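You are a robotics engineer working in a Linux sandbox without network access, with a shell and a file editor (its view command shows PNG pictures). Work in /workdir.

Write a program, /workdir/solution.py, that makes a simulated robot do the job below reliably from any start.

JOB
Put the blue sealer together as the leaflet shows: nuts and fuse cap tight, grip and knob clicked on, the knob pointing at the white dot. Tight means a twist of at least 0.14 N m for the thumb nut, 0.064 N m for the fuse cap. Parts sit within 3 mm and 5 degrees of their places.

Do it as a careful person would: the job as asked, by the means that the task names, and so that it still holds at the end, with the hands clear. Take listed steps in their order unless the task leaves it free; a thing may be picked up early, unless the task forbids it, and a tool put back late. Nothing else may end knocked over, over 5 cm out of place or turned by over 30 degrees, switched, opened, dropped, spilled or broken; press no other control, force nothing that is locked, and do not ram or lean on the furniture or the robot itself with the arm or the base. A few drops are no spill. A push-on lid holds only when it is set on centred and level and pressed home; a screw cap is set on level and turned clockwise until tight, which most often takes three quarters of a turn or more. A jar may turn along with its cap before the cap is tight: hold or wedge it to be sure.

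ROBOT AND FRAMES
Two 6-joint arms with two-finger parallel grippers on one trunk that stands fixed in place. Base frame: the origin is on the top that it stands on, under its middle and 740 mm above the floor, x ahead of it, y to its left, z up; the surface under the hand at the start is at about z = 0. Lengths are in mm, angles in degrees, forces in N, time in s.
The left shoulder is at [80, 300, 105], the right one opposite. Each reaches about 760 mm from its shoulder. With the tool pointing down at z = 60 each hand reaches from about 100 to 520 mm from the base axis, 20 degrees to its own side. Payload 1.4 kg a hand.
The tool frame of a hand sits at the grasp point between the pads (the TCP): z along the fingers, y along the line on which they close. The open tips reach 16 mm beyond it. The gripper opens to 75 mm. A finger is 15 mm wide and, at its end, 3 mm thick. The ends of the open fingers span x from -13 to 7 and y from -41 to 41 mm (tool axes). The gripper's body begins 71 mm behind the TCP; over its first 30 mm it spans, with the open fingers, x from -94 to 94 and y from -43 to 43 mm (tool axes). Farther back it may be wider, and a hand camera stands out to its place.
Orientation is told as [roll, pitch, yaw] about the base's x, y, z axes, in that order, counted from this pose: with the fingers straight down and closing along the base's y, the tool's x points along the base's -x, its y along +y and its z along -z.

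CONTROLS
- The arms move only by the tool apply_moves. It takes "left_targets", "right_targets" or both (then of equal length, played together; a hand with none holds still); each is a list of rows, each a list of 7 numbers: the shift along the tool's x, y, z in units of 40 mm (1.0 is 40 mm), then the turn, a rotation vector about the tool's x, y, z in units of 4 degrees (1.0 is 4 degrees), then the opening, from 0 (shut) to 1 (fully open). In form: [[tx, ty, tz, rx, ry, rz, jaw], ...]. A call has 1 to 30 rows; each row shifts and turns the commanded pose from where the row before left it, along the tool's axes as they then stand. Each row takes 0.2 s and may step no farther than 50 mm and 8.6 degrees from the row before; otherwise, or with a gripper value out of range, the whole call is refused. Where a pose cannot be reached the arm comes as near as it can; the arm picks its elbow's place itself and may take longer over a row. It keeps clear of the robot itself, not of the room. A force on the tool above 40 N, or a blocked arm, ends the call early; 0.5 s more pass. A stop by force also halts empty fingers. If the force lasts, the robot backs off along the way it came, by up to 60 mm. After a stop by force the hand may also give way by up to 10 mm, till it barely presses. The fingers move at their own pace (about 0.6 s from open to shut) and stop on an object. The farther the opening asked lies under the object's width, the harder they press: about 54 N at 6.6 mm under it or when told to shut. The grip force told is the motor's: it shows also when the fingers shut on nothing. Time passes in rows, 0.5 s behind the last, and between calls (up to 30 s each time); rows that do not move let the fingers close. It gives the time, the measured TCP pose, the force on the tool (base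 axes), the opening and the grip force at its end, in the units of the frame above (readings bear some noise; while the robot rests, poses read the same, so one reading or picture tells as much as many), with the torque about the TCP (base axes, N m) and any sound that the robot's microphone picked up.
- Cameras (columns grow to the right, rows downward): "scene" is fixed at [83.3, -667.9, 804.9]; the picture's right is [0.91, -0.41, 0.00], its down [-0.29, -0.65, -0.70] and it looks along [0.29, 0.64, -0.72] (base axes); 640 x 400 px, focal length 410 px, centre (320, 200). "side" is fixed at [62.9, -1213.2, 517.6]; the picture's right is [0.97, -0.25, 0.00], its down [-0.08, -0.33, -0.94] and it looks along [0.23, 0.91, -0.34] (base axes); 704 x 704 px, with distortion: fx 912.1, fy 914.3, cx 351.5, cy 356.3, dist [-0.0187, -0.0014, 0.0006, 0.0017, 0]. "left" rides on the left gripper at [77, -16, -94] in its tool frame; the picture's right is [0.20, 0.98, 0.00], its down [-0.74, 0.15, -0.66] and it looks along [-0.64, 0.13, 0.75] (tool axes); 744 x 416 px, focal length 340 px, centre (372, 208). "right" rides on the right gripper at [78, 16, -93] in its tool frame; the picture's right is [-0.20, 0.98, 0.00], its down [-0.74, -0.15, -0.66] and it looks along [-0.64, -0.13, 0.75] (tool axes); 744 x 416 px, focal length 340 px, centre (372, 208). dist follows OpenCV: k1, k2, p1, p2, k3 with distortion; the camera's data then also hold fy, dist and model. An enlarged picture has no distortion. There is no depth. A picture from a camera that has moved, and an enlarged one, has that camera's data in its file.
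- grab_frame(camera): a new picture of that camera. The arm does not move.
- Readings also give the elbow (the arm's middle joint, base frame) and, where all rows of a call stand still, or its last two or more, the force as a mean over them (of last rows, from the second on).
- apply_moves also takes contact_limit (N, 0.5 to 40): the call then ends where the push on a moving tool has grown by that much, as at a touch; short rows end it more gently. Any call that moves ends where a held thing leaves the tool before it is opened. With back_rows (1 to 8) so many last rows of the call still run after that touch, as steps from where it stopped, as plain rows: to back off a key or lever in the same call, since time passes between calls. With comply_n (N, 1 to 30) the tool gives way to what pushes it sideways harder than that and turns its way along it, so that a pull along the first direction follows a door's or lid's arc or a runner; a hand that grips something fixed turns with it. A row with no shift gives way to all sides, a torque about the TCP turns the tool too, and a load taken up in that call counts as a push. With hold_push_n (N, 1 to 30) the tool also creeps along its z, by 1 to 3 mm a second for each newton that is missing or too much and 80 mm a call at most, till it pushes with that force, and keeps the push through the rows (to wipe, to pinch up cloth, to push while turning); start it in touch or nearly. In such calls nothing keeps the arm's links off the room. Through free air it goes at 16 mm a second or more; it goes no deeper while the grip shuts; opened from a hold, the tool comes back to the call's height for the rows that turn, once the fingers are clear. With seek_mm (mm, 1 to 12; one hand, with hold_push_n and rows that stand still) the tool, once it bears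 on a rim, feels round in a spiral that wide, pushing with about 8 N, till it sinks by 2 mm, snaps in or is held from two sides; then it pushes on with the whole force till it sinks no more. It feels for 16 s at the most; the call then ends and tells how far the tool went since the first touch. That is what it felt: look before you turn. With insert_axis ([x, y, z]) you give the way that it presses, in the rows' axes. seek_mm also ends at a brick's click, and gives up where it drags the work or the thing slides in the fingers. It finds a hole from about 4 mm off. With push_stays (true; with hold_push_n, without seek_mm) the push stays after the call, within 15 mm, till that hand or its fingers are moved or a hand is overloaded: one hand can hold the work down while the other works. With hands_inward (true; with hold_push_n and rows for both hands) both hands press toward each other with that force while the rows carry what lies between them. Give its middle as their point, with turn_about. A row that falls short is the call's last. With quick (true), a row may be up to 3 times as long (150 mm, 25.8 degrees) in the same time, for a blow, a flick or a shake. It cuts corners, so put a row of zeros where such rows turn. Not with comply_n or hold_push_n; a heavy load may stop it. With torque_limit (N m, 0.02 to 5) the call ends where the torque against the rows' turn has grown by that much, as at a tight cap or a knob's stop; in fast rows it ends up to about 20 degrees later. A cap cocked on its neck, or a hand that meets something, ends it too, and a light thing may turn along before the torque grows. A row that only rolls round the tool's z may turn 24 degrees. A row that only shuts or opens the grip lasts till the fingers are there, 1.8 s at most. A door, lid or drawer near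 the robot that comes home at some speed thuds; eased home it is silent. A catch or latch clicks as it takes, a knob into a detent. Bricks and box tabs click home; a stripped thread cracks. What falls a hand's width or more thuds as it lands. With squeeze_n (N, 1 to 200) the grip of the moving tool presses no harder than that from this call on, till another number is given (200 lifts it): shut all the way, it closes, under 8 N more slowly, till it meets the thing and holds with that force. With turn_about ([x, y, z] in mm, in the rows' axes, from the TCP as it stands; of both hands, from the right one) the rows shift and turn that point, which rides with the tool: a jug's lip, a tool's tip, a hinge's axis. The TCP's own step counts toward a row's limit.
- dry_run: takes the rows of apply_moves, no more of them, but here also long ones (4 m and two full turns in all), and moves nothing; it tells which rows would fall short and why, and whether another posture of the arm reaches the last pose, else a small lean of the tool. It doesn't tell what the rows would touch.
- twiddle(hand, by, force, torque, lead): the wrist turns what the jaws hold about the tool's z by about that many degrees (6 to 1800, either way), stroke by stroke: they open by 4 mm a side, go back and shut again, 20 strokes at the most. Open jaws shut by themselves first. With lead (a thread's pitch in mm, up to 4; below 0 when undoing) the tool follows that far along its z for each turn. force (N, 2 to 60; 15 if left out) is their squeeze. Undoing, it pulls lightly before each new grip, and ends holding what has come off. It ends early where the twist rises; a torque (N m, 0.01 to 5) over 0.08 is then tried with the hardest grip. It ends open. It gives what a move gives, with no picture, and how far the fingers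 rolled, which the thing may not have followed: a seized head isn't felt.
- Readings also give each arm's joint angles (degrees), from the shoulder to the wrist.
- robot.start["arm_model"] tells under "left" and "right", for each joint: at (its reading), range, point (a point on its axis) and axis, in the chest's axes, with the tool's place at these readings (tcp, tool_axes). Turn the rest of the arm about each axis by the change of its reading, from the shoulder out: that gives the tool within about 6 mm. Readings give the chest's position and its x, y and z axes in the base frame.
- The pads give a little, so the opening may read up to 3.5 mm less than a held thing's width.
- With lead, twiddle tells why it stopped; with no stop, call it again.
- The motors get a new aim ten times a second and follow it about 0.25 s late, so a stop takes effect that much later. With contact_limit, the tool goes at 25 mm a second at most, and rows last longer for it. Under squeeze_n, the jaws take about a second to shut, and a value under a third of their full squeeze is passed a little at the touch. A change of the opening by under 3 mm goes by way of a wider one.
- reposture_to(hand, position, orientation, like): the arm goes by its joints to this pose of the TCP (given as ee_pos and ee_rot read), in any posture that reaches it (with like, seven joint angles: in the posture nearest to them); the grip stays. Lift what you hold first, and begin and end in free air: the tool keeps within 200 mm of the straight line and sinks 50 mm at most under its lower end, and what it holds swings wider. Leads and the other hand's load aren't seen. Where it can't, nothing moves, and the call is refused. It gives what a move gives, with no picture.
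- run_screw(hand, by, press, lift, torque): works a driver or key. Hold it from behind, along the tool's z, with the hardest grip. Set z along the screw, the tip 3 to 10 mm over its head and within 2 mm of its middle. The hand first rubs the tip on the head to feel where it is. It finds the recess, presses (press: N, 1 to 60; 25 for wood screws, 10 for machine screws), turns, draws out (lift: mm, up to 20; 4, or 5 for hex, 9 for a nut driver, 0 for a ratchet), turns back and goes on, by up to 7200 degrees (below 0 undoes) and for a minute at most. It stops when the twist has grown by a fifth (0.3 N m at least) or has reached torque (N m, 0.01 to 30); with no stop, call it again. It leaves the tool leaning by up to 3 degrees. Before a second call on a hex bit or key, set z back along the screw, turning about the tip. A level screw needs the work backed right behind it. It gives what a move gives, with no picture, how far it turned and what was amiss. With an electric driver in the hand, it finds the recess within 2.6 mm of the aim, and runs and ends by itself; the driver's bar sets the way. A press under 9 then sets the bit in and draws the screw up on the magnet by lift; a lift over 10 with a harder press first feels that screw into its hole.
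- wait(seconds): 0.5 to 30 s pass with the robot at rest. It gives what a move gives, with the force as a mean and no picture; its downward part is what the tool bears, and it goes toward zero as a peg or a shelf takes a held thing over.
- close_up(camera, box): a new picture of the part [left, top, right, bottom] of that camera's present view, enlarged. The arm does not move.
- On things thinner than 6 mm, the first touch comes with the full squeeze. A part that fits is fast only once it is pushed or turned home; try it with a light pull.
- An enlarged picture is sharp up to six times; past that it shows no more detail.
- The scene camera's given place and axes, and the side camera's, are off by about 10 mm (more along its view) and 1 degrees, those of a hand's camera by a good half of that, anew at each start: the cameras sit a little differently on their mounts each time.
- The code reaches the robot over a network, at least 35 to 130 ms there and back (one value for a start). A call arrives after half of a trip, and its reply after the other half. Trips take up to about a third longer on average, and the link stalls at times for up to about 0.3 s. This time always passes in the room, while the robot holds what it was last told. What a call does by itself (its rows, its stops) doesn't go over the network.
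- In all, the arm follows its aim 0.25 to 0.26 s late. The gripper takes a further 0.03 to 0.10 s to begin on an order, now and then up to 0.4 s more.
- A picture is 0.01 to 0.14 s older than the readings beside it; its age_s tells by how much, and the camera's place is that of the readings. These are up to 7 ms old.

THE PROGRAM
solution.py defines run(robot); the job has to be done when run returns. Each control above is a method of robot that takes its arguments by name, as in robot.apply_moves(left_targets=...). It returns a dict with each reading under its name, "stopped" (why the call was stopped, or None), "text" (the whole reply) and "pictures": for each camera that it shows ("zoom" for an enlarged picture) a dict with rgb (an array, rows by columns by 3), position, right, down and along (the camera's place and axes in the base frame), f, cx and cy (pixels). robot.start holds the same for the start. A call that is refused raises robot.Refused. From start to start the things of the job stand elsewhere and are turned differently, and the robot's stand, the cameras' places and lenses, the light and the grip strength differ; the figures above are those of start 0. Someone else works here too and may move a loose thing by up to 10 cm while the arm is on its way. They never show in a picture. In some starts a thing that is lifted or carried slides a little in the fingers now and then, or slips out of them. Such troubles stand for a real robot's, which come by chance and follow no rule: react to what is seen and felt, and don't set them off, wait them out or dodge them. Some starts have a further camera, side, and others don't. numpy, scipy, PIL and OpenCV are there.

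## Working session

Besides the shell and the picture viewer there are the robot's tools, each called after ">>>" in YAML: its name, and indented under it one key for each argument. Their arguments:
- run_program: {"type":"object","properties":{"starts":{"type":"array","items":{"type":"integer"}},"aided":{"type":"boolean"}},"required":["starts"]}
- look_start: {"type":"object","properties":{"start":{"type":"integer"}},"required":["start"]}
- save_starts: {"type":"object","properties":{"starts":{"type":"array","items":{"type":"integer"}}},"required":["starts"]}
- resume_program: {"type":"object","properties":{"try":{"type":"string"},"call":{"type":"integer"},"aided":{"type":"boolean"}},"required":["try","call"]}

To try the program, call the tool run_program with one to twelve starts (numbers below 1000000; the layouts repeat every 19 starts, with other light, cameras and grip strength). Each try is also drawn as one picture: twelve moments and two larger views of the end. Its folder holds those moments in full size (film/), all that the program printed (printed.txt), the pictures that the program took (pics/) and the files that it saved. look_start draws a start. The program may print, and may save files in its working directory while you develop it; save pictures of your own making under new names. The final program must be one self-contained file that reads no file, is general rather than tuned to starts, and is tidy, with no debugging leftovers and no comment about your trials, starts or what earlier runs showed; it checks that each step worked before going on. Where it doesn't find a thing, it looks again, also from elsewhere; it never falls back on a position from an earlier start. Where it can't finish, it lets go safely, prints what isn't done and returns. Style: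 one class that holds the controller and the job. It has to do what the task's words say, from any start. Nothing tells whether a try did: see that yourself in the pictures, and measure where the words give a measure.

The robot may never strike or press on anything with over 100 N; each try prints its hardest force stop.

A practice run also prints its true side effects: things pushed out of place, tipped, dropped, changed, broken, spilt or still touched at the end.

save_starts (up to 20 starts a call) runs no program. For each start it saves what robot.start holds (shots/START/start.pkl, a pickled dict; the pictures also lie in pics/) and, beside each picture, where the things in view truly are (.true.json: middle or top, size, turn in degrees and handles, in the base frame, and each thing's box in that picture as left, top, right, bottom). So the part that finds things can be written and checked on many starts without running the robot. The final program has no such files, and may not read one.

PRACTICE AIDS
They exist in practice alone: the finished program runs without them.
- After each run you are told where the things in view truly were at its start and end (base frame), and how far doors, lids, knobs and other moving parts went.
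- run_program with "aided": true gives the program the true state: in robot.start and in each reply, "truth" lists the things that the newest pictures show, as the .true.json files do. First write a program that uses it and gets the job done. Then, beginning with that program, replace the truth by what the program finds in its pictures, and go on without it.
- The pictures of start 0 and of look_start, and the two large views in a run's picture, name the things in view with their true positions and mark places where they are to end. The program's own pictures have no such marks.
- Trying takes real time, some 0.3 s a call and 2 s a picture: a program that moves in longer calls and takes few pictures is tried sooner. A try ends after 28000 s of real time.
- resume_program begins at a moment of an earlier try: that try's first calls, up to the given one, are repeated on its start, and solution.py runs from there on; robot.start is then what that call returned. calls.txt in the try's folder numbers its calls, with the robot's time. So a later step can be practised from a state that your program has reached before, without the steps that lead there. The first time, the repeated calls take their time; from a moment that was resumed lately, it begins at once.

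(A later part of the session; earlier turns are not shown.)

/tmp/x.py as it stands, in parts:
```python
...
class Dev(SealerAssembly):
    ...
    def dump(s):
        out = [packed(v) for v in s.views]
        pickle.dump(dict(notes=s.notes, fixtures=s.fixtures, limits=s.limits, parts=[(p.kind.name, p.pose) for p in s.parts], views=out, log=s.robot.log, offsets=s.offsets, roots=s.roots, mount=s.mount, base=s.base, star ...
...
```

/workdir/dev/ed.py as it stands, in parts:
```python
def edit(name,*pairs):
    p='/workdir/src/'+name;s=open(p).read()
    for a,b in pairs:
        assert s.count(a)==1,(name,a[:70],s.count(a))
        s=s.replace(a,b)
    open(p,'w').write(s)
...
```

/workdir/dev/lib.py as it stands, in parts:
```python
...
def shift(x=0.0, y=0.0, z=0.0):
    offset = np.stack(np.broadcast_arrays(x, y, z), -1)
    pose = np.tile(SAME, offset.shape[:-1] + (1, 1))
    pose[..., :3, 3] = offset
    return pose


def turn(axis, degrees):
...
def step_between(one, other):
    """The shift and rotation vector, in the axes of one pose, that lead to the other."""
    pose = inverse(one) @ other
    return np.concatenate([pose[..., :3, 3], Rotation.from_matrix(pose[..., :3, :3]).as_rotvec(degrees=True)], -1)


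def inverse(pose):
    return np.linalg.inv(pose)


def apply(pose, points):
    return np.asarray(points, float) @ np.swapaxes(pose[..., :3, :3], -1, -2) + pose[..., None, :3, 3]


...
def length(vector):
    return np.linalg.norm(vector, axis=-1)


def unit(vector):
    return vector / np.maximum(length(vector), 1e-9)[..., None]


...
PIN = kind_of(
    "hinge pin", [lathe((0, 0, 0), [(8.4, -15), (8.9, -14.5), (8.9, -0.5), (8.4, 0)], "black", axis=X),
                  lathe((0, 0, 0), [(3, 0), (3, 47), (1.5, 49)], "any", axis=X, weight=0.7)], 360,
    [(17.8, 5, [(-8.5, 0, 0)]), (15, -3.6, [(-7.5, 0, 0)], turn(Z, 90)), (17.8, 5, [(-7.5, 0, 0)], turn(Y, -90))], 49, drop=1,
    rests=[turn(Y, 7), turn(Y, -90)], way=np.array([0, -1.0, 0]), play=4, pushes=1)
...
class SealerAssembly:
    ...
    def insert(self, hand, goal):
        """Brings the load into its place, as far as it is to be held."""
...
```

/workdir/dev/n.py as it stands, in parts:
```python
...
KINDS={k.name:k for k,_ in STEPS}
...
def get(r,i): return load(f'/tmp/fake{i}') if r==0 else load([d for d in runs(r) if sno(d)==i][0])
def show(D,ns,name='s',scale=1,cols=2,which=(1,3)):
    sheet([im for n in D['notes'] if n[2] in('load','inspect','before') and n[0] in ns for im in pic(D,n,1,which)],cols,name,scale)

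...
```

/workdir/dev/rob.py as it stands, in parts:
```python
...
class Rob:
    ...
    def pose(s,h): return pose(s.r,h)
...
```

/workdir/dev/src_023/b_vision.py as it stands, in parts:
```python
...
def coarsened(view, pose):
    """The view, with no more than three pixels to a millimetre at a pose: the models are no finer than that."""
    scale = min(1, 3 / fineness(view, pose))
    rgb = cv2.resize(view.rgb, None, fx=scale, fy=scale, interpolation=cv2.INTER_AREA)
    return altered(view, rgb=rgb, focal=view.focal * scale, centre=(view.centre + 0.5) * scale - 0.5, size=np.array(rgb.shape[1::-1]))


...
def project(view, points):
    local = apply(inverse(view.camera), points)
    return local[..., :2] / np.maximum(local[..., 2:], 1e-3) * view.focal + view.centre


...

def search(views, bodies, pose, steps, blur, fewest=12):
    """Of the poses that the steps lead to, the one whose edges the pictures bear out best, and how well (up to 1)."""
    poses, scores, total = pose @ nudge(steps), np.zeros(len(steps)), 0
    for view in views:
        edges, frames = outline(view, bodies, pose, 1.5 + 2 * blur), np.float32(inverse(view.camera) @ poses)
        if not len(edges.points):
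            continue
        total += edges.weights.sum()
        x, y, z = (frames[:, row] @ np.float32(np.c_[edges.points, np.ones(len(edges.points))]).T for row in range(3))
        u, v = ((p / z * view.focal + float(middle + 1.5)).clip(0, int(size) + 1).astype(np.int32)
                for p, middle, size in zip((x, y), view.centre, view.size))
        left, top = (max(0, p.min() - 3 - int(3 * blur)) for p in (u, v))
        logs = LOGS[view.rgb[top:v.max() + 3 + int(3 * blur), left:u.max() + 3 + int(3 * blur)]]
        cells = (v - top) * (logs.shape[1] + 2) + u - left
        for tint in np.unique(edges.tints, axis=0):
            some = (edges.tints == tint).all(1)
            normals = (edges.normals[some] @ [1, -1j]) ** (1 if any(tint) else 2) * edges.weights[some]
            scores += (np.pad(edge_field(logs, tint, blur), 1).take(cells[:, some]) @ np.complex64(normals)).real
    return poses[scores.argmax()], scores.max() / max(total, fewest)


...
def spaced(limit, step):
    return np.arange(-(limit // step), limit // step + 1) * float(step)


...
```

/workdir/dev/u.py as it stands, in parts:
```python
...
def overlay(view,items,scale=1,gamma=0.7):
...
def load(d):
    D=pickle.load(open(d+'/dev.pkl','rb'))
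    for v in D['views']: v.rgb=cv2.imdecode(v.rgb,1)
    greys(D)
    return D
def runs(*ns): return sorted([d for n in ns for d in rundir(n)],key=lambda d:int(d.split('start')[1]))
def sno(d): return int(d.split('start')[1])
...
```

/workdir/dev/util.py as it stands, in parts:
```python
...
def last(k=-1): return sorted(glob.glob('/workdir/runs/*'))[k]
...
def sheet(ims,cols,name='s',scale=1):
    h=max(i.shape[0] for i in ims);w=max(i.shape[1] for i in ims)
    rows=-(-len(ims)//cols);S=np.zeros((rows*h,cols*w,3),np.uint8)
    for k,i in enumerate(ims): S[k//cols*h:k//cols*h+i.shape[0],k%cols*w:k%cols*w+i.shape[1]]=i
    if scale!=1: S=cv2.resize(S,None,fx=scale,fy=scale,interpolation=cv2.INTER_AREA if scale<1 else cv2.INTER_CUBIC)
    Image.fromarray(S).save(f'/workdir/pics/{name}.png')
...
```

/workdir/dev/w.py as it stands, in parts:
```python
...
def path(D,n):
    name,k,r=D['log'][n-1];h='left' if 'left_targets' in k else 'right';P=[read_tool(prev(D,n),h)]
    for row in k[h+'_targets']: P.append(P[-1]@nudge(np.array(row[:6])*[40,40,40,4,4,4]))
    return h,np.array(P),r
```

```bash
cd /workdir/dev; export OMP_NUM_THREADS=1; cat u.py | head -30; cat > mkload.py <<'E'
"""collects in-hand measures (views, estimate, truth) into loads.pkl"""
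from n import *
out=[]
for r in map(int,sys.argv[1:]):
  for d in runs(r):
    D=pickle.load(open(d+'/dev.pkl','rb'));V={v.n:v for v in D['views']};last={}
    for n in D['notes']:
        if n[2]=='gripped': last={}
        if n[2] not in('load','inspect') or not KINDS[n[3]].long or len(n[6])<4: continue
        k=KINDS[n[3]];mid=apply(inverse(n[8])@n[7],k.middle)[0];best=None
        for j in range(n[0]-1,max(n[0]-6,0),-1):
            T=D['log'][j][2].get('truth') or []
            B=[t for t in T if t['name']=='sealer base'];P=[t for t in T if t['name']==n[3]]
            if B and P:
                base=shift(*B[0]['centre'][:2])@turn(Z,B[0]['yaw'])@shift(-20,24,50)
                best=min([(apply(inverse(base),[p['centre']])[0],(p['yaw']-B[0]['yaw']),p.get('tilt',0)) for p in P],key=lambda t:length(t[0]-mid));break
        if best is None: continue
        along=(best[0]-mid)@(inverse(n[8])@n[7])[:3,X]
        last[n[2]]=last.get(n[2],0)+1
        if last[n[2]]>3 and abs(along)<2.5: continue
        out.append(dict(run=r,start=sno(d),n=n[0],what=n[2],kind=n[3],pose=n[7],base=n[8],views=[V[i] for i in n[6]],true=best,mid=mid,along=along,score=n[4]))
pickle.dump(out,open('/tmp/loads.pkl','wb'));print(len(out))
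E
python mkload.py 23; ls -la /tmp/loads.pkl
```

```text
import glob,pickle,sys,time,json
import numpy as np,cv2
from PIL import Image
from lib import *
from util import last,run as rundir,pics,sheet
np.set_printoptions(precision=2,suppress=True,linewidth=170)
def read_joints(r,h): return joints_for(ROOTS[h],read_tool(r,h))
def campose(p):
    u,_,v=np.linalg.svd(np.array([p['right'],p['down'],p['along']]).T)
    M=shift(*p['position']);M[:3,:3]=u@v;return M
def overlay(view,items,scale=1,gamma=0.7):
    im=(255*(view.rgb/255)**gamma).astype(np.uint8)
    if scale!=1: im=cv2.resize(im,None,fx=scale,fy=scale,interpolation=cv2.INTER_CUBIC)
    for bodies,pose in items:
        o=outline(view,bodies,pose)
        if not len(o.points): continue
        g,s,_=match(trace(o,3),pose,0.8)
        for p,w in zip(o.pixels,s):
            q=((p+.5)*scale-.5).round().astype(int)
            im[q[1]:q[1]+2,q[0]:q[0]+2]=(0,255,0) if w>.5 else (255,0,0)
    return im
def start(i): return pickle.load(open(f'/workdir/shots/{i}/start.pkl','rb'))
from scipy.spatial import cKDTree
def calibrate(make,par,free,groups,reach=(5,3,2.5),slack=(20,20,20,10,10,10),prior=2.0,show=True):
    """groups: list of [views,pose,guess]; make(par,key) with key=view.key (same within group unless split)"""
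    par0=dict(par)
    for rc in reach:
        cache={}
        def models(key):
            if key not in cache: cache[key]=[make(par,key)]+[make({**par,k:par[k]+0.1},key) for k in free]
400
-rw-r--r-- 1 agent agent 362212580 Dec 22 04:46 /tmp/loads.pkl
```

```bash
cd /workdir/dev; export OMP_NUM_THREADS=1; cat > /tmp/e1.py <<'E'
import sys; sys.path.insert(0,'/workdir/dev')
from ed import *
edit('b_vision.py',
('''def search(views, bodies, pose, steps, blur, fewest=12):
    """Of the poses that the steps lead to, the one whose edges the pictures bear out best, and how well (up to 1)."""''',
'''def search(views, bodies, pose, steps, blur, fewest=12, facing=None):
    """Of the poses that the steps lead to, the one whose edges the pictures bear out best, and how well (up to 1).
    Edges may be made to count only as far as they are `facing` along a direction of the model."""'''),
('''            continue
        total += edges.weights.sum()
''','''            continue
        if facing is not None:
            edges.weights *= (unit(project(view, apply(pose, edges.points + facing)) - edges.pixels) * edges.normals).sum(1) ** 2
        total += edges.weights.sum()
'''))
E
cat ed.py; python /tmp/e1.py; python build.py >/dev/null; cat > al.py <<'E'
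from n import *
L=pickle.load(open('/tmp/loads.pkl','rb'))
def unpack(v):
    if v.rgb.ndim!=3: v.rgb=cv2.imdecode(v.rgb,1)
    return v
def slid(views,kind,pose,blur,fewest,which):
    vs=[coarsened(views[i],pose) for i in which]
    steps=np.outer(spaced(10.5,0.75),np.eye(6)[X])
    return [search(vs,kind.bodies,pose@shift(x),steps,blur,fewest,np.eye(3)[X]) for x in (0,-20,20,-40,40)]
res=[]
for e in L:
    k=KINDS[e['kind']]
    if k is PIN: continue
    vs=[unpack(v) for v in e['views']];row=[]
    for blur,few,which in ((1.5,25,(1,3)),(1.2,25,(0,1,2,3)),(2,25,(0,1,2,3))):
        f=slid(vs,k,e['pose'],blur,few,which)
        here=search([coarsened(vs[i],e['pose']) for i in which],k.bodies,e['pose'],np.zeros((1,6)),blur,few,np.eye(3)[X])[1]
        row.append(([(step_between(e['pose'],p)[0],s) for p,s in f],here))
    res.append(({a:b for a,b in e.items() if a!='views'},row));e['views']=None
pickle.dump(res,open('/tmp/al.pkl','wb'))
E
time python al.py; cat > al2.py <<'E'
from n import *
R=pickle.load(open('/tmp/al.pkl','rb'))
for c in range(3):
  for kind in sorted({e['kind'] for e,_ in R}):
    X_=[(e,row[c]) for e,row in R if e['kind']==kind]
    old=np.array([abs(e['along']) for e,_ in X_]);out=[]
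    for pen in (0,0.002,0.005):
        new=np.array([abs(e['along']-max(f,key=lambda t:t[1]-pen*abs(t[0]))[0]) for e,(f,h) in X_])
        out.append(f"pen{pen}: >2:{(new>2).sum()} >4:{(new>4).sum()} worse:{((new>3)&(old<2)).sum()}")
    print(c,kind.split()[-1],len(old),'old >2:',(old>2).sum(),'>4:',(old>4).sum(),*out)
E
python al2.py
```

```text
def edit(name,*pairs):
    p='/workdir/src/'+name;s=open(p).read()
    for a,b in pairs:
        assert s.count(a)==1,(name,a[:70],s.count(a))
        s=s.replace(a,b)
    open(p,'w').write(s)
def between(name,a,b):
    s=open('/workdir/src/'+name).read();i=s.index(a);return s[i:s.index(b,i+1)] if b else s[i:]
0 strip 88 old >2: 0 >4: 0 pen0: >2:0 >4:0 worse:0 pen0.002: >2:0 >4:0 worse:0 pen0.005: >2:0 >4:0 worse:0
0 element 48 old >2: 0 >4: 0 pen0: >2:0 >4:0 worse:0 pen0.002: >2:0 >4:0 worse:0 pen0.005: >2:0 >4:0 worse:0
0 bar 67 old >2: 8 >4: 8 pen0: >2:1 >4:1 worse:0 pen0.002: >2:3 >4:3 worse:0 pen0.005: >2:5 >4:5 worse:0
0 arm 84 old >2: 31 >4: 23 pen0: >2:11 >4:6 worse:2 pen0.002: >2:10 >4:4 worse:0 pen0.005: >2:10 >4:4 worse:0
0 cover 49 old >2: 0 >4: 0 pen0: >2:1 >4:1 worse:1 pen0.002: >2:1 >4:1 worse:1 pen0.005: >2:0 >4:0 worse:0
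1 strip 88 old >2: 0 >4: 0 pen0: >2:0 >4:0 worse:0 pen0.002: >2:0 >4:0 worse:0 pen0.005: >2:0 >4:0 worse:0
1 element 48 old >2: 0 >4: 0 pen0: >2:0 >4:0 worse:0 pen0.002: >2:0 >4:0 worse:0 pen0.005: >2:0 >4:0 worse:0
1 bar 67 old >2: 8 >4: 8 pen0: >2:1 >4:1 worse:0 pen0.002: >2:1 >4:1 worse:0 pen0.005: >2:1 >4:1 worse:0
1 arm 84 old >2: 31 >4: 23 pen0: >2:12 >4:9 worse:3 pen0.002: >2:11 >4:7 worse:2 pen0.005: >2:9 >4:4 worse:1
1 cover 49 old >2: 0 >4: 0 pen0: >2:2 >4:2 worse:2 pen0.002: >2:1 >4:1 worse:1 pen0.005: >2:0 >4:0 worse:0
2 strip 88 old >2: 0 >4: 0 pen0: >2:0 >4:0 worse:0 pen0.002: >2:0 >4:0 worse:0 pen0.005: >2:0 >4:0 worse:0
2 element 48 old >2: 0 >4: 0 pen0: >2:0 >4:0 worse:0 pen0.002: >2:0 >4:0 worse:0 pen0.005: >2:0 >4:0 worse:0
2 bar 67 old >2: 8 >4: 8 pen0: >2:1 >4:1 worse:0 pen0.002: >2:1 >4:1 worse:0 pen0.005: >2:2 >4:2 worse:0
2 arm 84 old >2: 31 >4: 23 pen0: >2:15 >4:7 worse:3 pen0.002: >2:15 >4:7 worse:3 pen0.005: >2:13 >4:5 worse:1
2 cover 49 old >2: 0 >4: 0 pen0: >2:2 >4:2 worse:2 pen0.002: >2:2 >4:2 worse:2 pen0.005: >2:1 >4:1 worse:1
real	2m30.523s
user	2m30.886s
sys	0m1.072s
```

```bash
cd /workdir/dev; export OMP_NUM_THREADS=1; cat > al3.py <<'E'
from n import *
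R=pickle.load(open('/tmp/al.pkl','rb'))
for e,row in R:
    f,h=row[0];b=max(f,key=lambda t:t[1]-0.002*abs(t[0]));f1,h1=row[1];b1=max(f1,key=lambda t:t[1]-0.002*abs(t[0]))
    if abs(e['along']-b[0])>2 or abs(e['along'])>12 and e['kind']!='pressure arm': print(e['start'],e['n'],e['what'],e['kind'].split()[-1],'true',round(e['along'],1),round(e['true'][1])%360,'here %.2f best %.1f %.2f | here %.2f best %.1f %.2f'%(h,*b,h1,*b1))
for kind in sorted({e['kind'] for e,_ in R}):
    for what in ('load','inspect'):
        s=[row[0][1] for e,row in R if e['kind']==kind and e['what']==what and abs(e['along'])<2 and abs((e['true'][1]+90)%360-90)<90]
        if s: print(kind,what,len(s),np.percentile(s,[0,5,25,50,75]).round(2).tolist())
E
python al3.py
```

```text
31 90 load bar true 44.5 181 here 0.13 best 43.8 0.24 | here 0.13 best -33.2 0.37
31 100 load bar true 47.5 180 here 0.02 best -9.7 0.24 | here -0.04 best 49.0 0.51
31 110 load bar true 49.1 180 here -0.03 best 49.8 0.24 | here -0.04 best 50.5 0.40
31 120 load bar true 48.8 179 here 0.09 best -17.8 0.18 | here 0.07 best 50.5 0.39
31 129 load bar true 47.9 179 here -0.02 best 40.0 0.24 | here -0.06 best 48.3 0.42
31 134 load bar true 42.3 180 here -0.03 best 42.2 0.45 | here -0.04 best 42.2 0.67
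31 140 load bar true 40.6 179 here -0.01 best 40.8 0.80 | here -0.04 best 40.8 0.76
35 1075 inspect arm true 2.4 1 here 0.49 best 5.2 0.50 | here 0.47 best 0.0 0.47
36 1377 load arm true -1.9 179 here 0.05 best 0.7 0.05 | here 0.03 best -18.5 0.08
36 1385 load arm true -2.2 180 here -0.03 best 23.8 0.12 | here 0.01 best 23.0 0.11
36 1394 load arm true -2.6 180 here -0.04 best -10.5 0.08 | here -0.01 best 23.8 0.11
36 1410 load arm true 4.0 180 here 0.14 best 0.0 0.14 | here 0.17 best 0.0 0.17
36 1430 load arm true -2.9 180 here -0.02 best 23.0 0.07 | here 0.00 best 0.8 0.04
48 1071 load arm true -2.8 0 here 0.45 best 0.0 0.45 | here 0.40 best 0.0 0.40
48 1110 load arm true -3.5 0 here 0.39 best 0.0 0.39 | here 0.35 best 0.8 0.35
48 1139 inspect arm true -6.2 1 here 0.40 best 0.8 0.42 | here 0.35 best 0.8 0.36
48 1246 inspect arm true -3.7 0 here 0.45 best 0.0 0.45 | here 0.33 best 0.8 0.34
49 453 load cover true -0.0 0 here 0.30 best 18.5 0.34 | here 0.28 best 18.5 0.35
clamp strip load 48 [0.61, 0.75, 0.79, 0.84, 0.86]
clamp strip inspect 16 [0.51, 0.53, 0.58, 0.69, 0.76]
heating element load 12 [0.69, 0.73, 0.83, 0.86, 0.88]
heating element inspect 4 [0.71, 0.72, 0.73, 0.75, 0.75]
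insulating bar load 12 [0.74, 0.76, 0.82, 0.89, 0.94]
insulating bar inspect 4 [0.64, 0.65, 0.67, 0.71, 0.77]
pressure arm load 30 [0.31, 0.33, 0.49, 0.53, 0.57]
pressure arm inspect 22 [0.18, 0.22, 0.41, 0.48, 0.53]
strip cover load 18 [0.3, 0.32, 0.41, 0.54, 0.66]
strip cover inspect 6 [0.75, 0.75, 0.76, 0.81, 0.84]
```

```bash
cd /workdir/dev; export OMP_NUM_THREADS=1; python -c "
from n import *
D=get(23,48);show(D,[1065,1071,1139],cols=2)
for n in D['notes']:
    if n[2]=='base' and 1060<n[0]<1142: print(n[0],round(n[3],2),n[4])
"
```

```text
1063 0.92 [ 0.4  0.2 -0.8  0.1 -0.1 -0. ]
1065 0.89 [-0.9  1.  -1.4 -0.2 -0.4 -0.3]
1069 0.93 [-2.6 -0.1 -0.9  0.  -0.1  0.3]
1071 0.9 [ 1.7  1.4 -1.4 -0.3 -0.3 -0.6]
1075 0.98 [ 0.2 -0.2 -0.3  0.1 -0.1  0.1]
1077 0.87 [ 1.3  1.6 -1.3 -0.5 -0.3 -0.7]
1081 0.99 [-0.2 -0.5 -0.4  0.1 -0.1 -0. ]
1083 0.89 [ 1.4  2.5 -1.6 -0.5 -0.3 -0.6]
1086 0.69 [-0.5  1.6  2.3  0.2  0.6 -0.4]
1088 0.89 [ 1.9  1.  -1.9 -0.4 -0.4 -0.2]
1091 0.67 [ 0.6 -0.3 -0.7  0.1 -0.1  0.4]
1093 0.91 [ 1.3  1.4 -1.7 -0.5 -0.3 -0.6]
1096 0.93 [ 2.  -0.3 -0.6  0.1 -0.1 -0.3]
1098 0.9 [-0.5  1.4 -1.4 -0.3 -0.3 -0.3]
1103 0.93 [-1.9 -0.2 -0.6  0.  -0.1  0.3]
1105 0.91 [ 1.4  1.6 -1.4 -0.3 -0.4 -0.6]
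1108 0.93 [-0.2  0.  -0.7  0.1 -0.1  0. ]
1110 0.9 [ 1.5  1.8 -1.5 -0.4 -0.3 -0.7]
1118 0.65 [ 0.4 -1.1 -0.6 -0.  -0.  -0.1]
1120 0.92 [ 1.3  2.8 -1.7 -0.5 -0.3 -0.5]
1128 0.93 [-0.  -0.2 -0.7 -0.1 -0.1  0. ]
1130 0.91 [ 1.4  3.  -1.7 -0.3 -0.4 -0.5]
1137 0.82 [ 0.3  0.1  2.9 -0.3  0.8 -0.7]
1139 0.9 [ 1.2  2.8 -1.4 -0.3 -0.3  0.1]
```

View /workdir/pics/s.png

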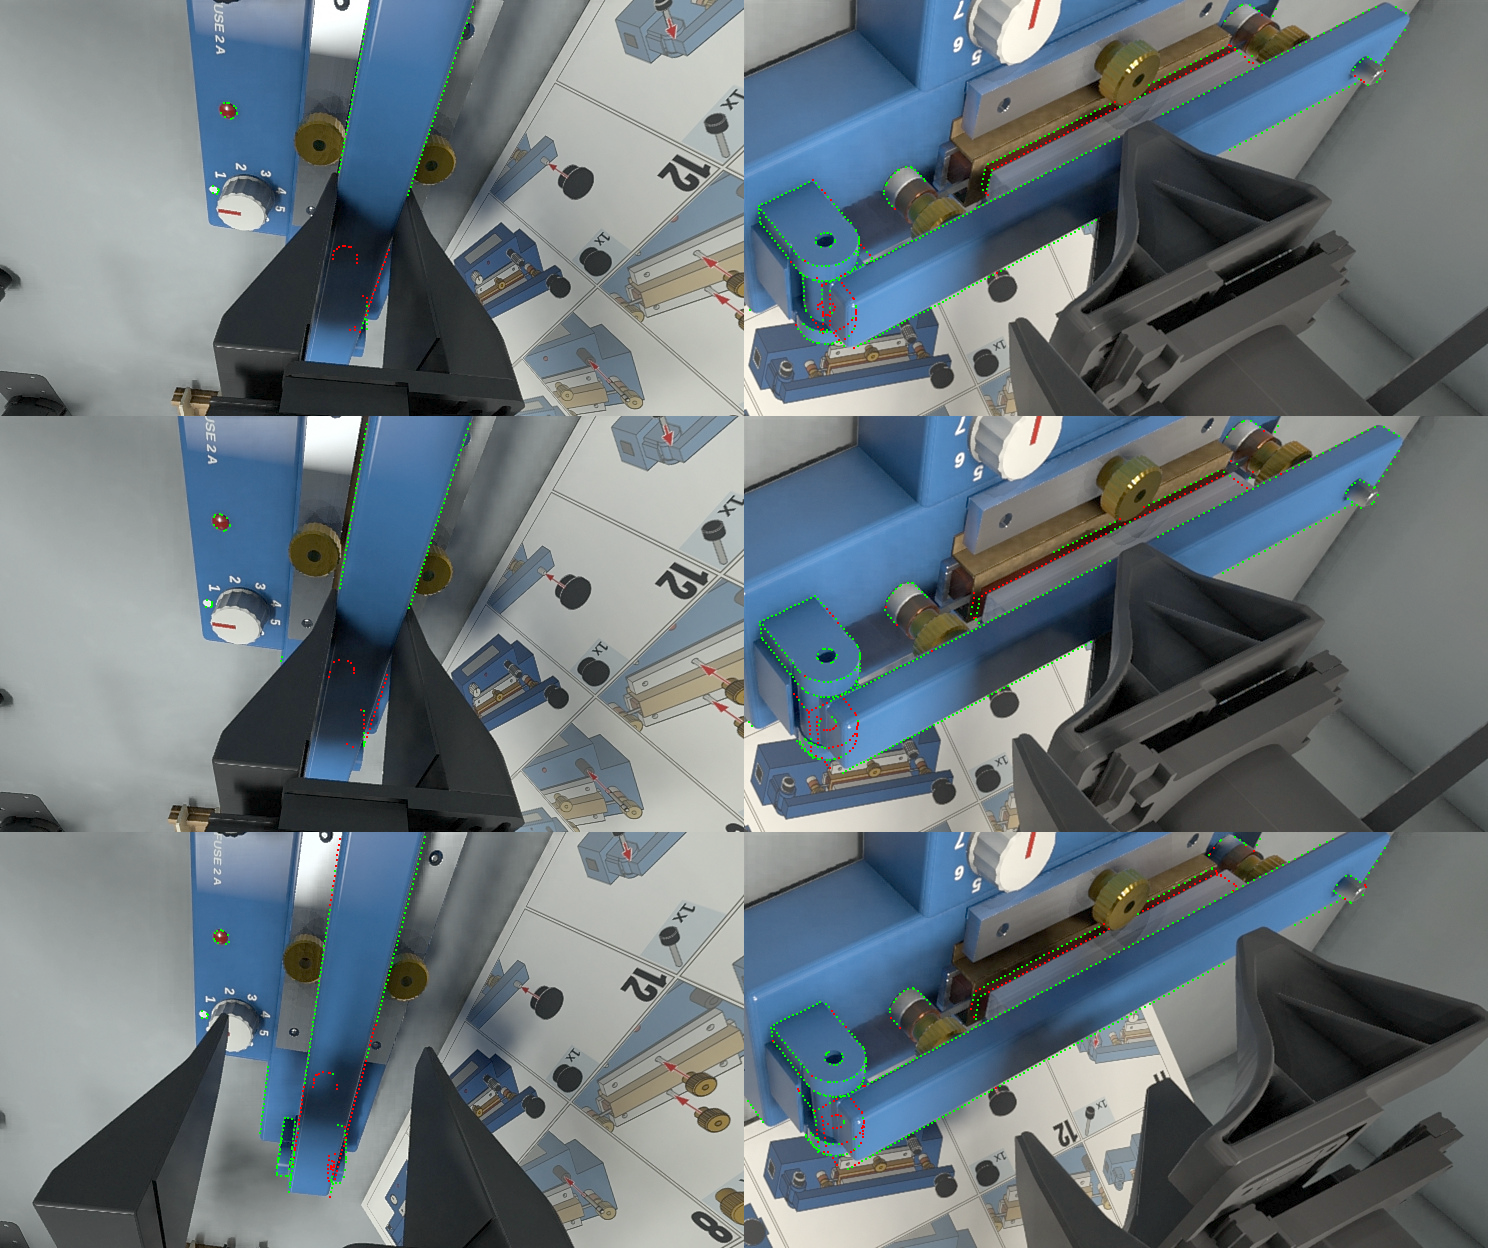

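```bash
cd /workdir/dev; export OMP_NUM_THREADS=1; python mi.py 23 31 800 940 | cut -c1-150; python mi.py 23 31 1160 1320 | cut -c1-150
```

```text
802 plan strip cover left 1.61 True False 1.0 False
816 gripped strip cover 24.0 [ 0.6 -0.6  0.1 -0.1 -0.  -0.1]
824 load 0.94 [ 0.6  0.1 -0.3 -0.  -0.4 -0.2] [0.97, 0.77] est [-2.8  1.1 54.3] 1.0 true [-2.9  1.2 55. ] -179 1 F [0. 0. 1.]
       miss [46.7  3.6]
831 load 0.91 [-0.   0.1 -0.4 -0.   0.1 -0.2] [0.89, 0.8] est [ 0.6  0.4 32.2] -0.2 true [ 1.1  0.4 32. ] -180 1 F [ 0. -0.  1.]
       miss [23.9  0.8]
836 load 0.95 [-0.   0.1 -0.2 -0.   0.2 -0.3] [0.94, 0.8] est [-1.2 -0.2 20.8] 0.1 true [-0.8 -0.7 21. ] -180 1 F [ 1. -1. -0.]
       miss [12.5  1.3]
841 load 0.94 [ 0.3  0.  -0.3 -0.  -0.1 -0.3] [0.97, 0.82] est [-1.3  1.4 13.1] 0.1 true [-0.9  1.3 13. ] -180 1 F [ 1. -2.  5.]
       miss [4.6 2. ]
846 load 0.94 [-0.2  0.1  0.3 -0.   0.  -0.3] [0.98, 0.83] est [-1.4  1.3 13.4] 0.1 true [-0.9  1.3 13. ] -180 0 F [1. 0. 4.]
       miss [5.  2.1]
852 load 0.95 [-0.1  0.1  0.2 -0.   0.  -0.3] [0.98, 0.84] est [1.  0.5 8.5] 0.1 true [1.1 0.4 9. ] -180 0 F [-2. -1.  0.]
       miss [0.  1.2]
858 load 0.94 [-0.   0.1 -0.1 -0.   0.1 -0.3] [0.97, 0.82] est [-1.   0.4 10.1] 0.0 true [-0.9  0.3 10. ] -180 1 F [ 0. -0.  1.]
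       miss [1.9 1.1]
864 load 0.93 [ 0.1  0.1 -0.1 -0.  -0.1 -0.3] [0.98, 0.83] est [-1.1  0.6 10.5] 0.1 true [-0.9  0.3 11. ] -180 1 F [-1.  1.  1.]
       miss [2.3 1.3]
873 inspect strip cover 0.98 [-2.2  0.6 -0.1  0.9  0.   0.1]
873 setback Setback('the strip cover does not sit right')
881 inspect strip cover 0.93 [-2.2  0.8 -0.3  0.7  0.1  0.1]
881 done strip cover True
884 plan clamp strip left 4.06 True False 0.98 False
899 gripped clamp strip 18.9 [ 0.1  0.1  0.7  0.   0.1 -0.1]
907 load 0.95 [ 1.3  0.  -0.7 -0.1  0.3 -0.4] [0.88, 0.88] est [-4.2 27.1 43. ] 0.5 true [-4.8 27.2 43. ] -179 2 F [-0. -3. -1.]
       miss [39.4  4.8]
915 load 0.97 [-0.1  0.1  0.  -0.1 -0.  -0.4] [0.92, 0.9] est [-0.5 26.  28.1] 0.2 true [-0.7 25.3 28. ] -179 0 F [-2. -0.  0.]
       miss [23.1  0.9]
920 load 0.95 [-0.1  0.1  0.1 -0.1  0.  -0.4] [0.89, 0.92] est [-0.7 26.3 15.4] -0.1 true [-0.8 26.3 16. ] -180 1 F [ 0. -1. -1.]
       miss [10.4  1.1]
929 inspect clamp strip 0.96 [-0.2 -0.3  0.5  1.3  0.   0.3]
929 done clamp strip True
932 plan clamp strip left 5.29 True False 0.99 False
1177 plan thumb nut left 0.54 True False 1.0 False
1188 gripped thumb nut 20.8 [ 1.2 -0.3  0.8 -0.1  0.1  0.2]
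1196 load 0.55 [-2.   0.5  1.3  0.  -0.4  0. ] [0.6, 0.21] est [ -1.7 -23.3  45.9] 89.3 true [ -1.1 -21.7  50. ] 179 63 F [-2. -2. -1.]
       miss [27.9  2.8]
1205 load 0.53 [ 0.   0.4 -0.2 -0.   0.5  0. ] [0.52, 0.26] est [  1.6 -27.   30.9] 89.9 true [  2.  -25.6  35. ] 179 63 F [-1. -2. -0.]
       miss [12.9  2.2]
1211 load 0.52 [-0.   0.4  0.1 -0.  -0.6  0. ] [0.52, 0.24] est [  0.3 -25.2  32.2] 90.0 true [  1.  -24.7  37. ] -180 64 F [1. 0. 1.]
       miss [14.2  0.5]
1216 load 0.51 [-0.1  0.6  0.3  0.   0.1  0. ] [0.49, 0.19] est [ -0.4 -25.7  22.4] 90.1 true [  0.  -24.7  27. ] -180 63 F [-0. -1. -1.]
       miss [4.4 0.5]
1225 inspect thumb nut 0.24 [ 2.6 -4.4  2.9 -0.6 -0.2  0.1]
1225 setback Setback('the thumb nut does not sit right')
1233 inspect thumb nut 0.26 [-2.3 -3.2 -1.7  0.3  0.7 -0.3]
1242 plan thumb nut left 14.64 True True 0.97 True
1250 gripped thumb nut 16.8 [ 0.  -2.4 -1.9  0.5 -0.1  0. ]
1250 setback Setback('the thumb nut was not caught')
1261 inspect thumb nut 0.27 [-1.7  2.1  0.7  0.1 -0.4  0.4]
1271 plan thumb nut left 19.09 True True 0.62 True
1278 gripped thumb nut 20.1 [ 1.8  0.   0.1 -0.1  0.3 -0.2]
1286 load 0.7 [ 1.1  0.7 -4.   0.1  2.5 -0.1] [0.77, 0.49] est [162.   -2.  160.9] 27.8 true [161.3  -2.1 164. ] -97 55 F [-1. -1. -0.]
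1292 gripped thumb nut 23.5 [ 1.   1.6 -1.3 -0.4  0.2  0.2]
1296 setback Setback('the thumb nut slipped out of the right hand')
1307 drag thumb nut [417.7 104.5  75.9] [-36.4 -87.8   0. ]
1310 rub thumb nut left 0.93 0.97 [-1.  -0.8 -0.7  0.1  0.1 -0.1]
1315 rubbed [ 35.6 -82.7  31.6   0.1   0.    0.3] [-1.8  1.8 -1. ]
```

```bash
cd /workdir/dev; export OMP_NUM_THREADS=1; python mi.py 23 33 1170 1275 | cut -c1-150;echo; python mi.py 23 37 1425 1640 | cut -c1-150
```

```text
1194 load 0.82 [ 1.3  0.7 -1.9  0.  -0.1  0. ] [0.83, 0.62] est [-4.2 20.3 24.3] -45.0 true [-5.9 19.9 24. ] -117 2 F [ 1. -0.  0.]
       miss [6.3 3.8]
1199 load 0.86 [-0.1  0.8  0.2  0.  -0.3  0. ] [0.89, 0.8] est [-4.3 20.5 20.7] -45.0 true [-5.9 19.9 20. ] -117 2 F [-1. -1.  3.]
       miss [2.7 3.7]
1204 load 0.86 [-0.   0.8  0.  -0.   0.2  0. ] [0.89, 0.71] est [-4.2 20.7 21. ] -45.1 true [-5.9 19.9 20. ] -117 2 F [-1.  2. -1.]
       miss [3.  3.6]
1212 load 0.81 [-0.4  0.9  0.7  0.   0.7  0. ] [0.89, 0.71] est [-1.  22.5 31.6] -45.3 true [-2.1 22.2 31. ] -117 1 F [ 0.  0. -1.]
       miss [13.6  3.1]
1217 load 0.82 [-0.8  0.9  1.   0.1 -2.   0. ] [0.82, 0.79] est [ 0.4 25.1 31.4] -44.9 true [-2.3 24.2 30. ] -117 2 F [ 0. -1. -0.]
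       miss [13.4  0.8]
1222 load 0.86 [ 0.8  1.  -1.2  0.   1.6  0. ] [0.88, 0.69] est [-2.3 24.  28.7] -44.6 true [-3.3 24.2 28. ] -117 1 F [ 0. -3.  4.]
       miss [10.7  2.6]
1228 load 0.79 [-0.6  0.7  0.6  0.2 -3.4  0. ] [0.73, 0.76] est [-1.1 26.8 28.9] -45.1 true [-3.5 26.1 28. ] -117 1 F [-1.  0.  3.]
       miss [10.9  1.3]
1263 load 0.89 [ 1.9  0.6 -2.6  0.   2.4  0. ] [0.87, 0.77] est [-5.9 19.5 21.8] -44.7 true [-5.9 19.9 22. ] -117 2 F [-0. -1. -1.]
       miss [3.8 5.7]
1268 load 0.89 [-0.2  0.7  0.4 -0.   1.  -0. ] [0.89, 0.72] est [-3.9 18.7 20.5] -45.3 true [-4.8 19.  20. ] -117 1 F [ 0.  0. -1.]
       miss [2.5 4.8]
1268 setback Setback('the thumb nut does not go in')

1430 gripped palm grip 37.4 [ 0.8 -0.9  0.6  0.  -0.   0.1]
1438 load 0.61 [-6.  -0.9  6.1 -0.  -0.9  0. ] [0.46, 0.81] est [-101.3    5.6   90.7] 61.9 true [-105.4    2.8   89. ] -91 1 F [ 1. -1.  1.]
       miss [22.6  8.8]
1444 load 0.36 [ 1.  -0.2 -2.   0.  -0.9 -0. ] [0.57, 0.15] est [-116.2    1.7   83.7] 58.8 true [-110.9   -3.8   79. ] -93 2 F [-1. -0. -1.]
1444 setback Setback('the palm grip does not sit in the fingers as it should')
1457 inspect pressure arm 0.78 [ 1.3  0.3 -0.1 -0.1 -0.1  0.2]
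1462 plan palm grip left 1.08 True False 0.98 False
1473 gripped palm grip 38.1 [-0.5  0.3 -0.  -0.  -0.  -0. ]
1481 load 0.67 [-3.   0.4  6.   0.   0.1 -0. ] [0.59, 0.85] est [-108.    -2.1   97.5] 60.5 true [-106.9   -3.1   97. ] -43 1 F [-1.  1. -1.]
       miss [31.8  2.1]
1488 load 0.43 [-0.3 -0.3 -2.6 -0.1 -3.9  0. ] [0.58, 0.47] est [-106.2   -0.3   82.6] 59.7 true [-104.7   -1.2   79. ] -44 1 F [-1. -1. -0.]
       miss [16.9  1.6]
1493 load 0.43 [-0.  -0.1  0.6 -0.  -1.7  0. ] [0.52, 0.51] est [-104.6   -0.4   78.7] 60.2 true [-105.7   -1.2   76. ] -43 4 F [-1. -1. -1.]
       miss [13.1  2.6]
1498 load 0.43 [ 0.3 -0.2  0.4  0.  -1.2  0. ] [0.51, 0.48] est [-108.9    1.2   78.6] 59.8 true [-107.6   -0.    77. ] -44 6 F [-2. -0. -0.]
       miss [12.9  2. ]
1503 load 0.44 [-1.5 -0.2 -0.  -0.   5.  -0. ] [0.46, 0.53] est [-104.6   -0.8   80.9] 60.4 true [-106.7   -1.1   78. ] -43 7 F [-2.  0. -1.]
       miss [15.3  2.6]
       miss [3.8 3.9]
       miss [2.5 1.1]
       miss [2.4 1.6]
       miss [1.9 1.4]
       miss [-5.5  3.8]
       miss [-2.5  2.1]
1548 inspect palm grip 0.59 [-1.6 -5.3 -0.8  0.  -1.5  0. ]
1548 setback Setback('the palm grip does not sit right')
1555 inspect pressure arm 0.52 [ 0.5 -3.5  0.4  0.1 -0.   1.2]
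1563 inspect palm grip 0.81 [-1.1  0.5 -0.3  0.4  0.3  0.2]
1563 plan palm grip left 1.58 True False 0.99 False
1571 gripped palm grip 37.8 [-1.2  0.3 -1.2 -0.2  0.2 -0.2]
       miss [-1.7  2.3]
       miss [-0.2  6. ]
       miss [-2.2  1.9]
       miss [2.7 1.3]
       miss [-2.8  3.2]
       miss [5.4 1.2]
1610 inspect palm grip 0.73 [ 0.4 -0.6 -0.1 -0.1 -0.9 -0.7]
1614 rub hinge pin right 1.01 0.95 [ 0.1 -1.5 -0.3 -0.5 -0.2  0. ]
1618 rubbed [ 0.2 -9.6  5.3 -1.4  0.5 -0.2] [-3.2 -0.9 -0.5]
1620 done palm grip True
```

```bash
cd /workdir/dev; export OMP_NUM_THREADS=1; cat > st2.py <<'E'
from n import *
for d in runs(23):
    D=pickle.load(open(d+'/dev.pkl','rb'));out=[];tot=0;prev=None
    for n in D['notes']:
        if n[2]!='arrive': continue
        name,k,rep=D['log'][n[0]-1];h='left' if 'left_targets' in k else 'right';f=np.array(rep[h+'_wrist_force']);tot+=1
        if length(f)>6: out.append(f"{n[0]}/{n[3]}:{f[0]:.0f},{f[1]:.0f},{f[2]:.0f}m{n[4]:.0f}")
    print(sno(d),tot,len(out),*out[:14])
E
python st2.py; python tr.py 23 31 186 215 bar | cut -c1-150
```

```text
31 350 24 92/1:-1,1,10m5 93/2:-1,2,10m3 94/3:-1,0,10m3 95/4:-1,1,12m2 96/5:-0,2,10m2 101/0:-1,1,12m2 102/1:-1,2,12m2 103/2:-1,1,12m2 104/3:-0,1,11m2 105/4:-1,1,12m2 106/5:1,2,12m2 111/0:-2,3,13m4 112/1:0,1,13m5 113/2:0,2,13m4
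32 267 0
33 383 0
34 150 0
35 210 0
36 285 24 1033/0:-7,0,2m6 1034/1:-6,-1,3m6 1035/2:-7,0,4m6 1036/3:-6,-0,3m5 1037/4:-6,1,4m5 1038/5:-8,0,4m5 1043/0:-6,-2,6m6 1044/1:-6,-1,4m6 1045/2:-7,-1,5m6 1046/3:-6,-1,6m5 1047/4:-8,-1,5m5 1048/5:-7,0,4m4 1059/0:-7,-1,4m6 1060/1:-9,0,6m6
37 260 4 1520/1:2,1,6m1 1525/0:1,-1,6m2 1527/2:2,1,6m2 1528/3:0,0,7m2
42 201 8 1286/1:-1,0,6m12 1288/3:-1,1,8m12 1289/4:-1,2,6m11 1290/5:-0,1,7m8 1295/0:-1,2,7m8 1375/1:-1,0,6m11 1377/3:0,-0,6m10 1378/4:-0,1,6m9
45 179 0
47 113 19 483/2:2,-1,6m2 491/0:-0,-2,8m2 492/1:0,-1,7m2 493/2:0,-1,8m1 494/3:-0,-2,8m2 495/4:-1,-2,9m2 496/5:0,-2,9m1 501/0:-1,-0,10m2 502/1:1,-1,10m2 503/2:-1,-0,10m2 504/3:0,0,11m1 505/4:-0,-1,13m2 506/5:-0,-1,14m2 511/0:-0,-1,14m2
48 206 0
49 206 0
186 close_up  bar[423, 247, 65]y88t0
      > load insulating bar 0.9 [-0.1  0.2  0.1  0.1 -0.1 -0.5] [0.96, 0.86]
      > misses 8.31 0.75 [-0.5  0.4  8.   0.4  0.2 -0.1]
189 l 5 328 [423. 263.  73.] [  3.   8. -90.] [ 0. -2.  8.] 13.3    
190 l 29 335 [423. 264.  73.] [  3.   8. -89.] [-1. -1.  6.] 13.3     bar[424, 247, 65]y88t1
      > load insulating bar 0.9 [ 0.2  0.2  0.1  0.1  0.2 -0.5] [0.91, 0.85]
      > misses 8.05 1.41 [-1.1  0.8  8.   1.   0.   0. ]
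195 l 2 337 [421. 264.  77.] [  2.   8. -90.] [-2.  1. -1.] 13.3     bar[422, 248, 68]y88t0
196 l 5 339 [422. 265.  76.] [  2.   8. -89.] [-1.  0.  0.] 13.3     bar[423, 248, 67]y88t0
197 l 5 341 [423. 265.  76.] [  2.   8. -90.] [0. 0. 0.] 13.3     bar[423, 248, 67]y88t1
198 l 5 342 [423. 264.  74.] [  2.   8. -90.] [ 1. -1.  5.] 13.3     bar[424, 248, 65]y88t0
199 l 1 343 [420. 262.  75.] [  2.   8. -90.] [-0. -0. -1.] 13.3     bar[421, 247, 66]y88t0
200 l 5 345 [422. 263.  76.] [  2.   8. -90.] [ 0.  0. -0.] 13.3     bar[423, 246, 67]y88t0
201 l 5 346 [424. 263.  77.] [  2.   8. -89.] [0. 0. 1.] 13.3     bar[424, 246, 68]y88t0
202 l 5 348 [423. 261.  78.] [  2.   8. -90.] [ 1.  0. -0.] 13.3     bar[424, 245, 69]y88t0
203 l 5 350 [422. 262.  76.] [  2.   8. -90.] [ 0.  0. -0.] 13.3    
204 l 5 351 [423. 262.  73.] [  2.   8. -90.] [ 0. -3.  7.] 13.3     bar[423, 245, 65]y88t0
205 l 2 352 [424. 264.  76.] [  2.   8. -90.] [-2.  0. -1.] 13.3     bar[425, 248, 66]y88t0
206 l 5 354 [426. 264.  78.] [  2.   8. -89.] [-1. -0.  0.] 13.3     bar[426, 248, 69]y88t0
207 l 5 355 [425. 264.  77.] [  2.   8. -90.] [-0. -0.  0.] 13.3     bar[425, 247, 68]y88t0
208 l 5 357 [425. 264.  73.] [  3.   8. -90.] [ 1. -2.  6.] 13.3     bar[426, 247, 64]y88t1
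209 l 2 358 [424. 263.  74.] [  3.   8. -90.] [ 2. -0.  1.] 13.3     bar[425, 248, 65]y88t1
210 l 5 360 [422. 264.  76.] [  2.   8. -90.] [ 0. -1.  0.] 13.3     bar[423, 247, 67]y88t0
211 l 5 361 [422. 264.  76.] [  2.   8. -89.] [ 1. -1.  0.] 13.3     bar[422, 248, 66]y88t0
212 l 5 363 [422. 265.  77.] [  2.   8. -90.] [-0. -0.  1.] 13.3     bar[423, 248, 68]y88t0
213 l 5 364 [422. 264.  76.] [  2.   8. -90.] [ 0. -2.  0.] 13.3     bar[422, 248, 67]y88t0
214 l 5 366 [422. 264.  73.] [  2.   8. -90.] [ 0. -3.  7.] 13.3     bar[422, 248, 65]y88t0
215 l 2 367 [423. 262.  76.] [  2.   8. -90.] [-2.  0. -1.] 13.3     bar[424, 247, 67]y88t0
```

```bash
cd /workdir/dev; export OMP_NUM_THREADS=1; sed -e 's/not KINDS\[n\[3\]\].long or/KINDS[n[3]].long and KINDS[n[3]] is not PIN or n[2]=="inspect" or/' -e 's/abs(along)<2.5/length(best[0]-mid)<2.2/' -e 's/score=n\[4\]/score=n[4],agree=n[9],step=n[5]/' -e 's#/tmp/loads.pkl#/tmp/rounds.pkl#' -e 's/last\[n\[2\]\]>3/last[n[2]]>2/' mkload.py > mkround.py; python mkround.py 23; cat > st3.py <<'E'
from n import *
L=pickle.load(open('/tmp/rounds.pkl','rb'))
for kind in sorted({e['kind'] for e in L}):
    E_=[e for e in L if e['kind']==kind];err=np.array([length((e['true'][0]-e['mid'])*[1,1,.7]) for e in E_]);A=np.array([e['agree'] for e in E_])
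    g=err<2.4
    print(kind,len(E_),'good own',np.percentile(A[g,0],[0,5,25,50]).round(2).tolist(),'watch',np.percentile(A[g,1],[0,5,25,50]).round(2).tolist())
    print('   bad',*[f"{e['start']}/{e['n']}:{x:.0f}({a[0]:.2f},{a[1]:.2f})".replace('0.','.') for e,x,a in zip(E_,err,A) if x>=2.4][:40])
E
python st3.py
```

```text
267
fuse 26 good own [0.38, 0.39, 0.51, 0.61] watch [0.05, 0.37, 0.43, 0.61]
   bad 31/1568:13(.48,.09) 31/1576:14(.06,.23) 31/1585:14(.14,.36) 31/1590:14(.51,.38)
fuse cap 53 good own [0.08, 0.11, 0.3, 0.49] watch [0.32, 0.6, 0.76, 0.83]
   bad 32/1005:3(.08,.00) 32/1010:3(.29,.00) 32/1015:10(.44,-.01) 32/1025:7(.27,.25) 32/1030:6(.37,.17) 32/1084:6(.47,.08) 32/1127:5(.45,.00) 32/1135:8(.37,.00) 32/1145:8(.34,.22) 32/1150:6(.32,.26) 32/1159:9(.63,.22) 32/1164:9(.56,.21) 32/1219:8(.49,.00) 32/1271:8(.55,.00) 36/999:15(.49,.23) 36/1005:16(.31,.30) 36/1011:15(.32,.26) 36/1022:14(.48,.04) 36/1032:14(.56,.11) 36/1042:13(.50,.04) 36/1052:13(.54,.09) 36/1057:14(.53,.20) 36/1077:20(.46,-.00) 36/1088:14(.25,.03) 36/1093:14(.33,.01) 42/1116:3(.49,-.03) 45/1061:5(.62,.01) 48/961:12(.26,.41)
hinge pin 41 good own [0.39, 0.7, 0.77, 0.82] watch [0.59, 0.62, 0.72, 0.82]
   bad 35/1860:2(.82,.63) 37/1336:3(.69,.31) 48/1405:3(.86,.69) 49/1241:3(.81,.66)
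palm grip 22 good own [0.33, 0.37, 0.51, 0.61] watch [0.26, 0.36, 0.51, 0.81]
   bad 32/1566:2(.75,.93) 37/1438:5(.46,.81) 37/1444:8(.57,.15) 37/1488:3(.58,.47) 37/1503:3(.46,.53)
thumb nut 103 good own [0.46, 0.61, 0.77, 0.86] watch [0.28, 0.63, 0.84, 0.93]
   bad 31/1196:3(.60,.21) 31/1205:3(.52,.26) 31/1211:4(.52,.24) 31/1216:3(.49,.19) 33/1130:3(.72,.76) 33/1162:3(.84,.50) 33/1217:3(.82,.79) 33/1228:2(.73,.76)
timer knob 22 good own [0.73, 0.73, 0.75, 0.79] watch [0.47, 0.49, 0.57, 0.61]
   bad
```

```bash
cd /workdir/dev; export OMP_NUM_THREADS=1; cat > vw.py <<'E'
from n import *
L=pickle.load(open('/tmp/rounds.pkl','rb'));ims=[]
for a in sys.argv[1:]:
    s,n=map(int,a.split('/'));e=next(e for e in L if e['start']==s and e['n']==n)
    for v in e['views'][1::2]:
        if v.rgb.ndim!=3: v.rgb=cv2.imdecode(v.rgb,1)
        k=KINDS[e['kind']];im=overlay(v,[(k.bodies,e['pose'])]);c=project(v,apply(e['pose'],k.middle))[0].astype(int).clip([180,180],[744-180,416-180])
        ims.append(im[c[1]-180:c[1]+180,c[0]-180:c[0]+180])
sheet(ims,4,'s',1)
E
python vw.py 32/1005 32/1015 36/999 31/1568 37/1444 31/1196
```

```text
(no output)
```

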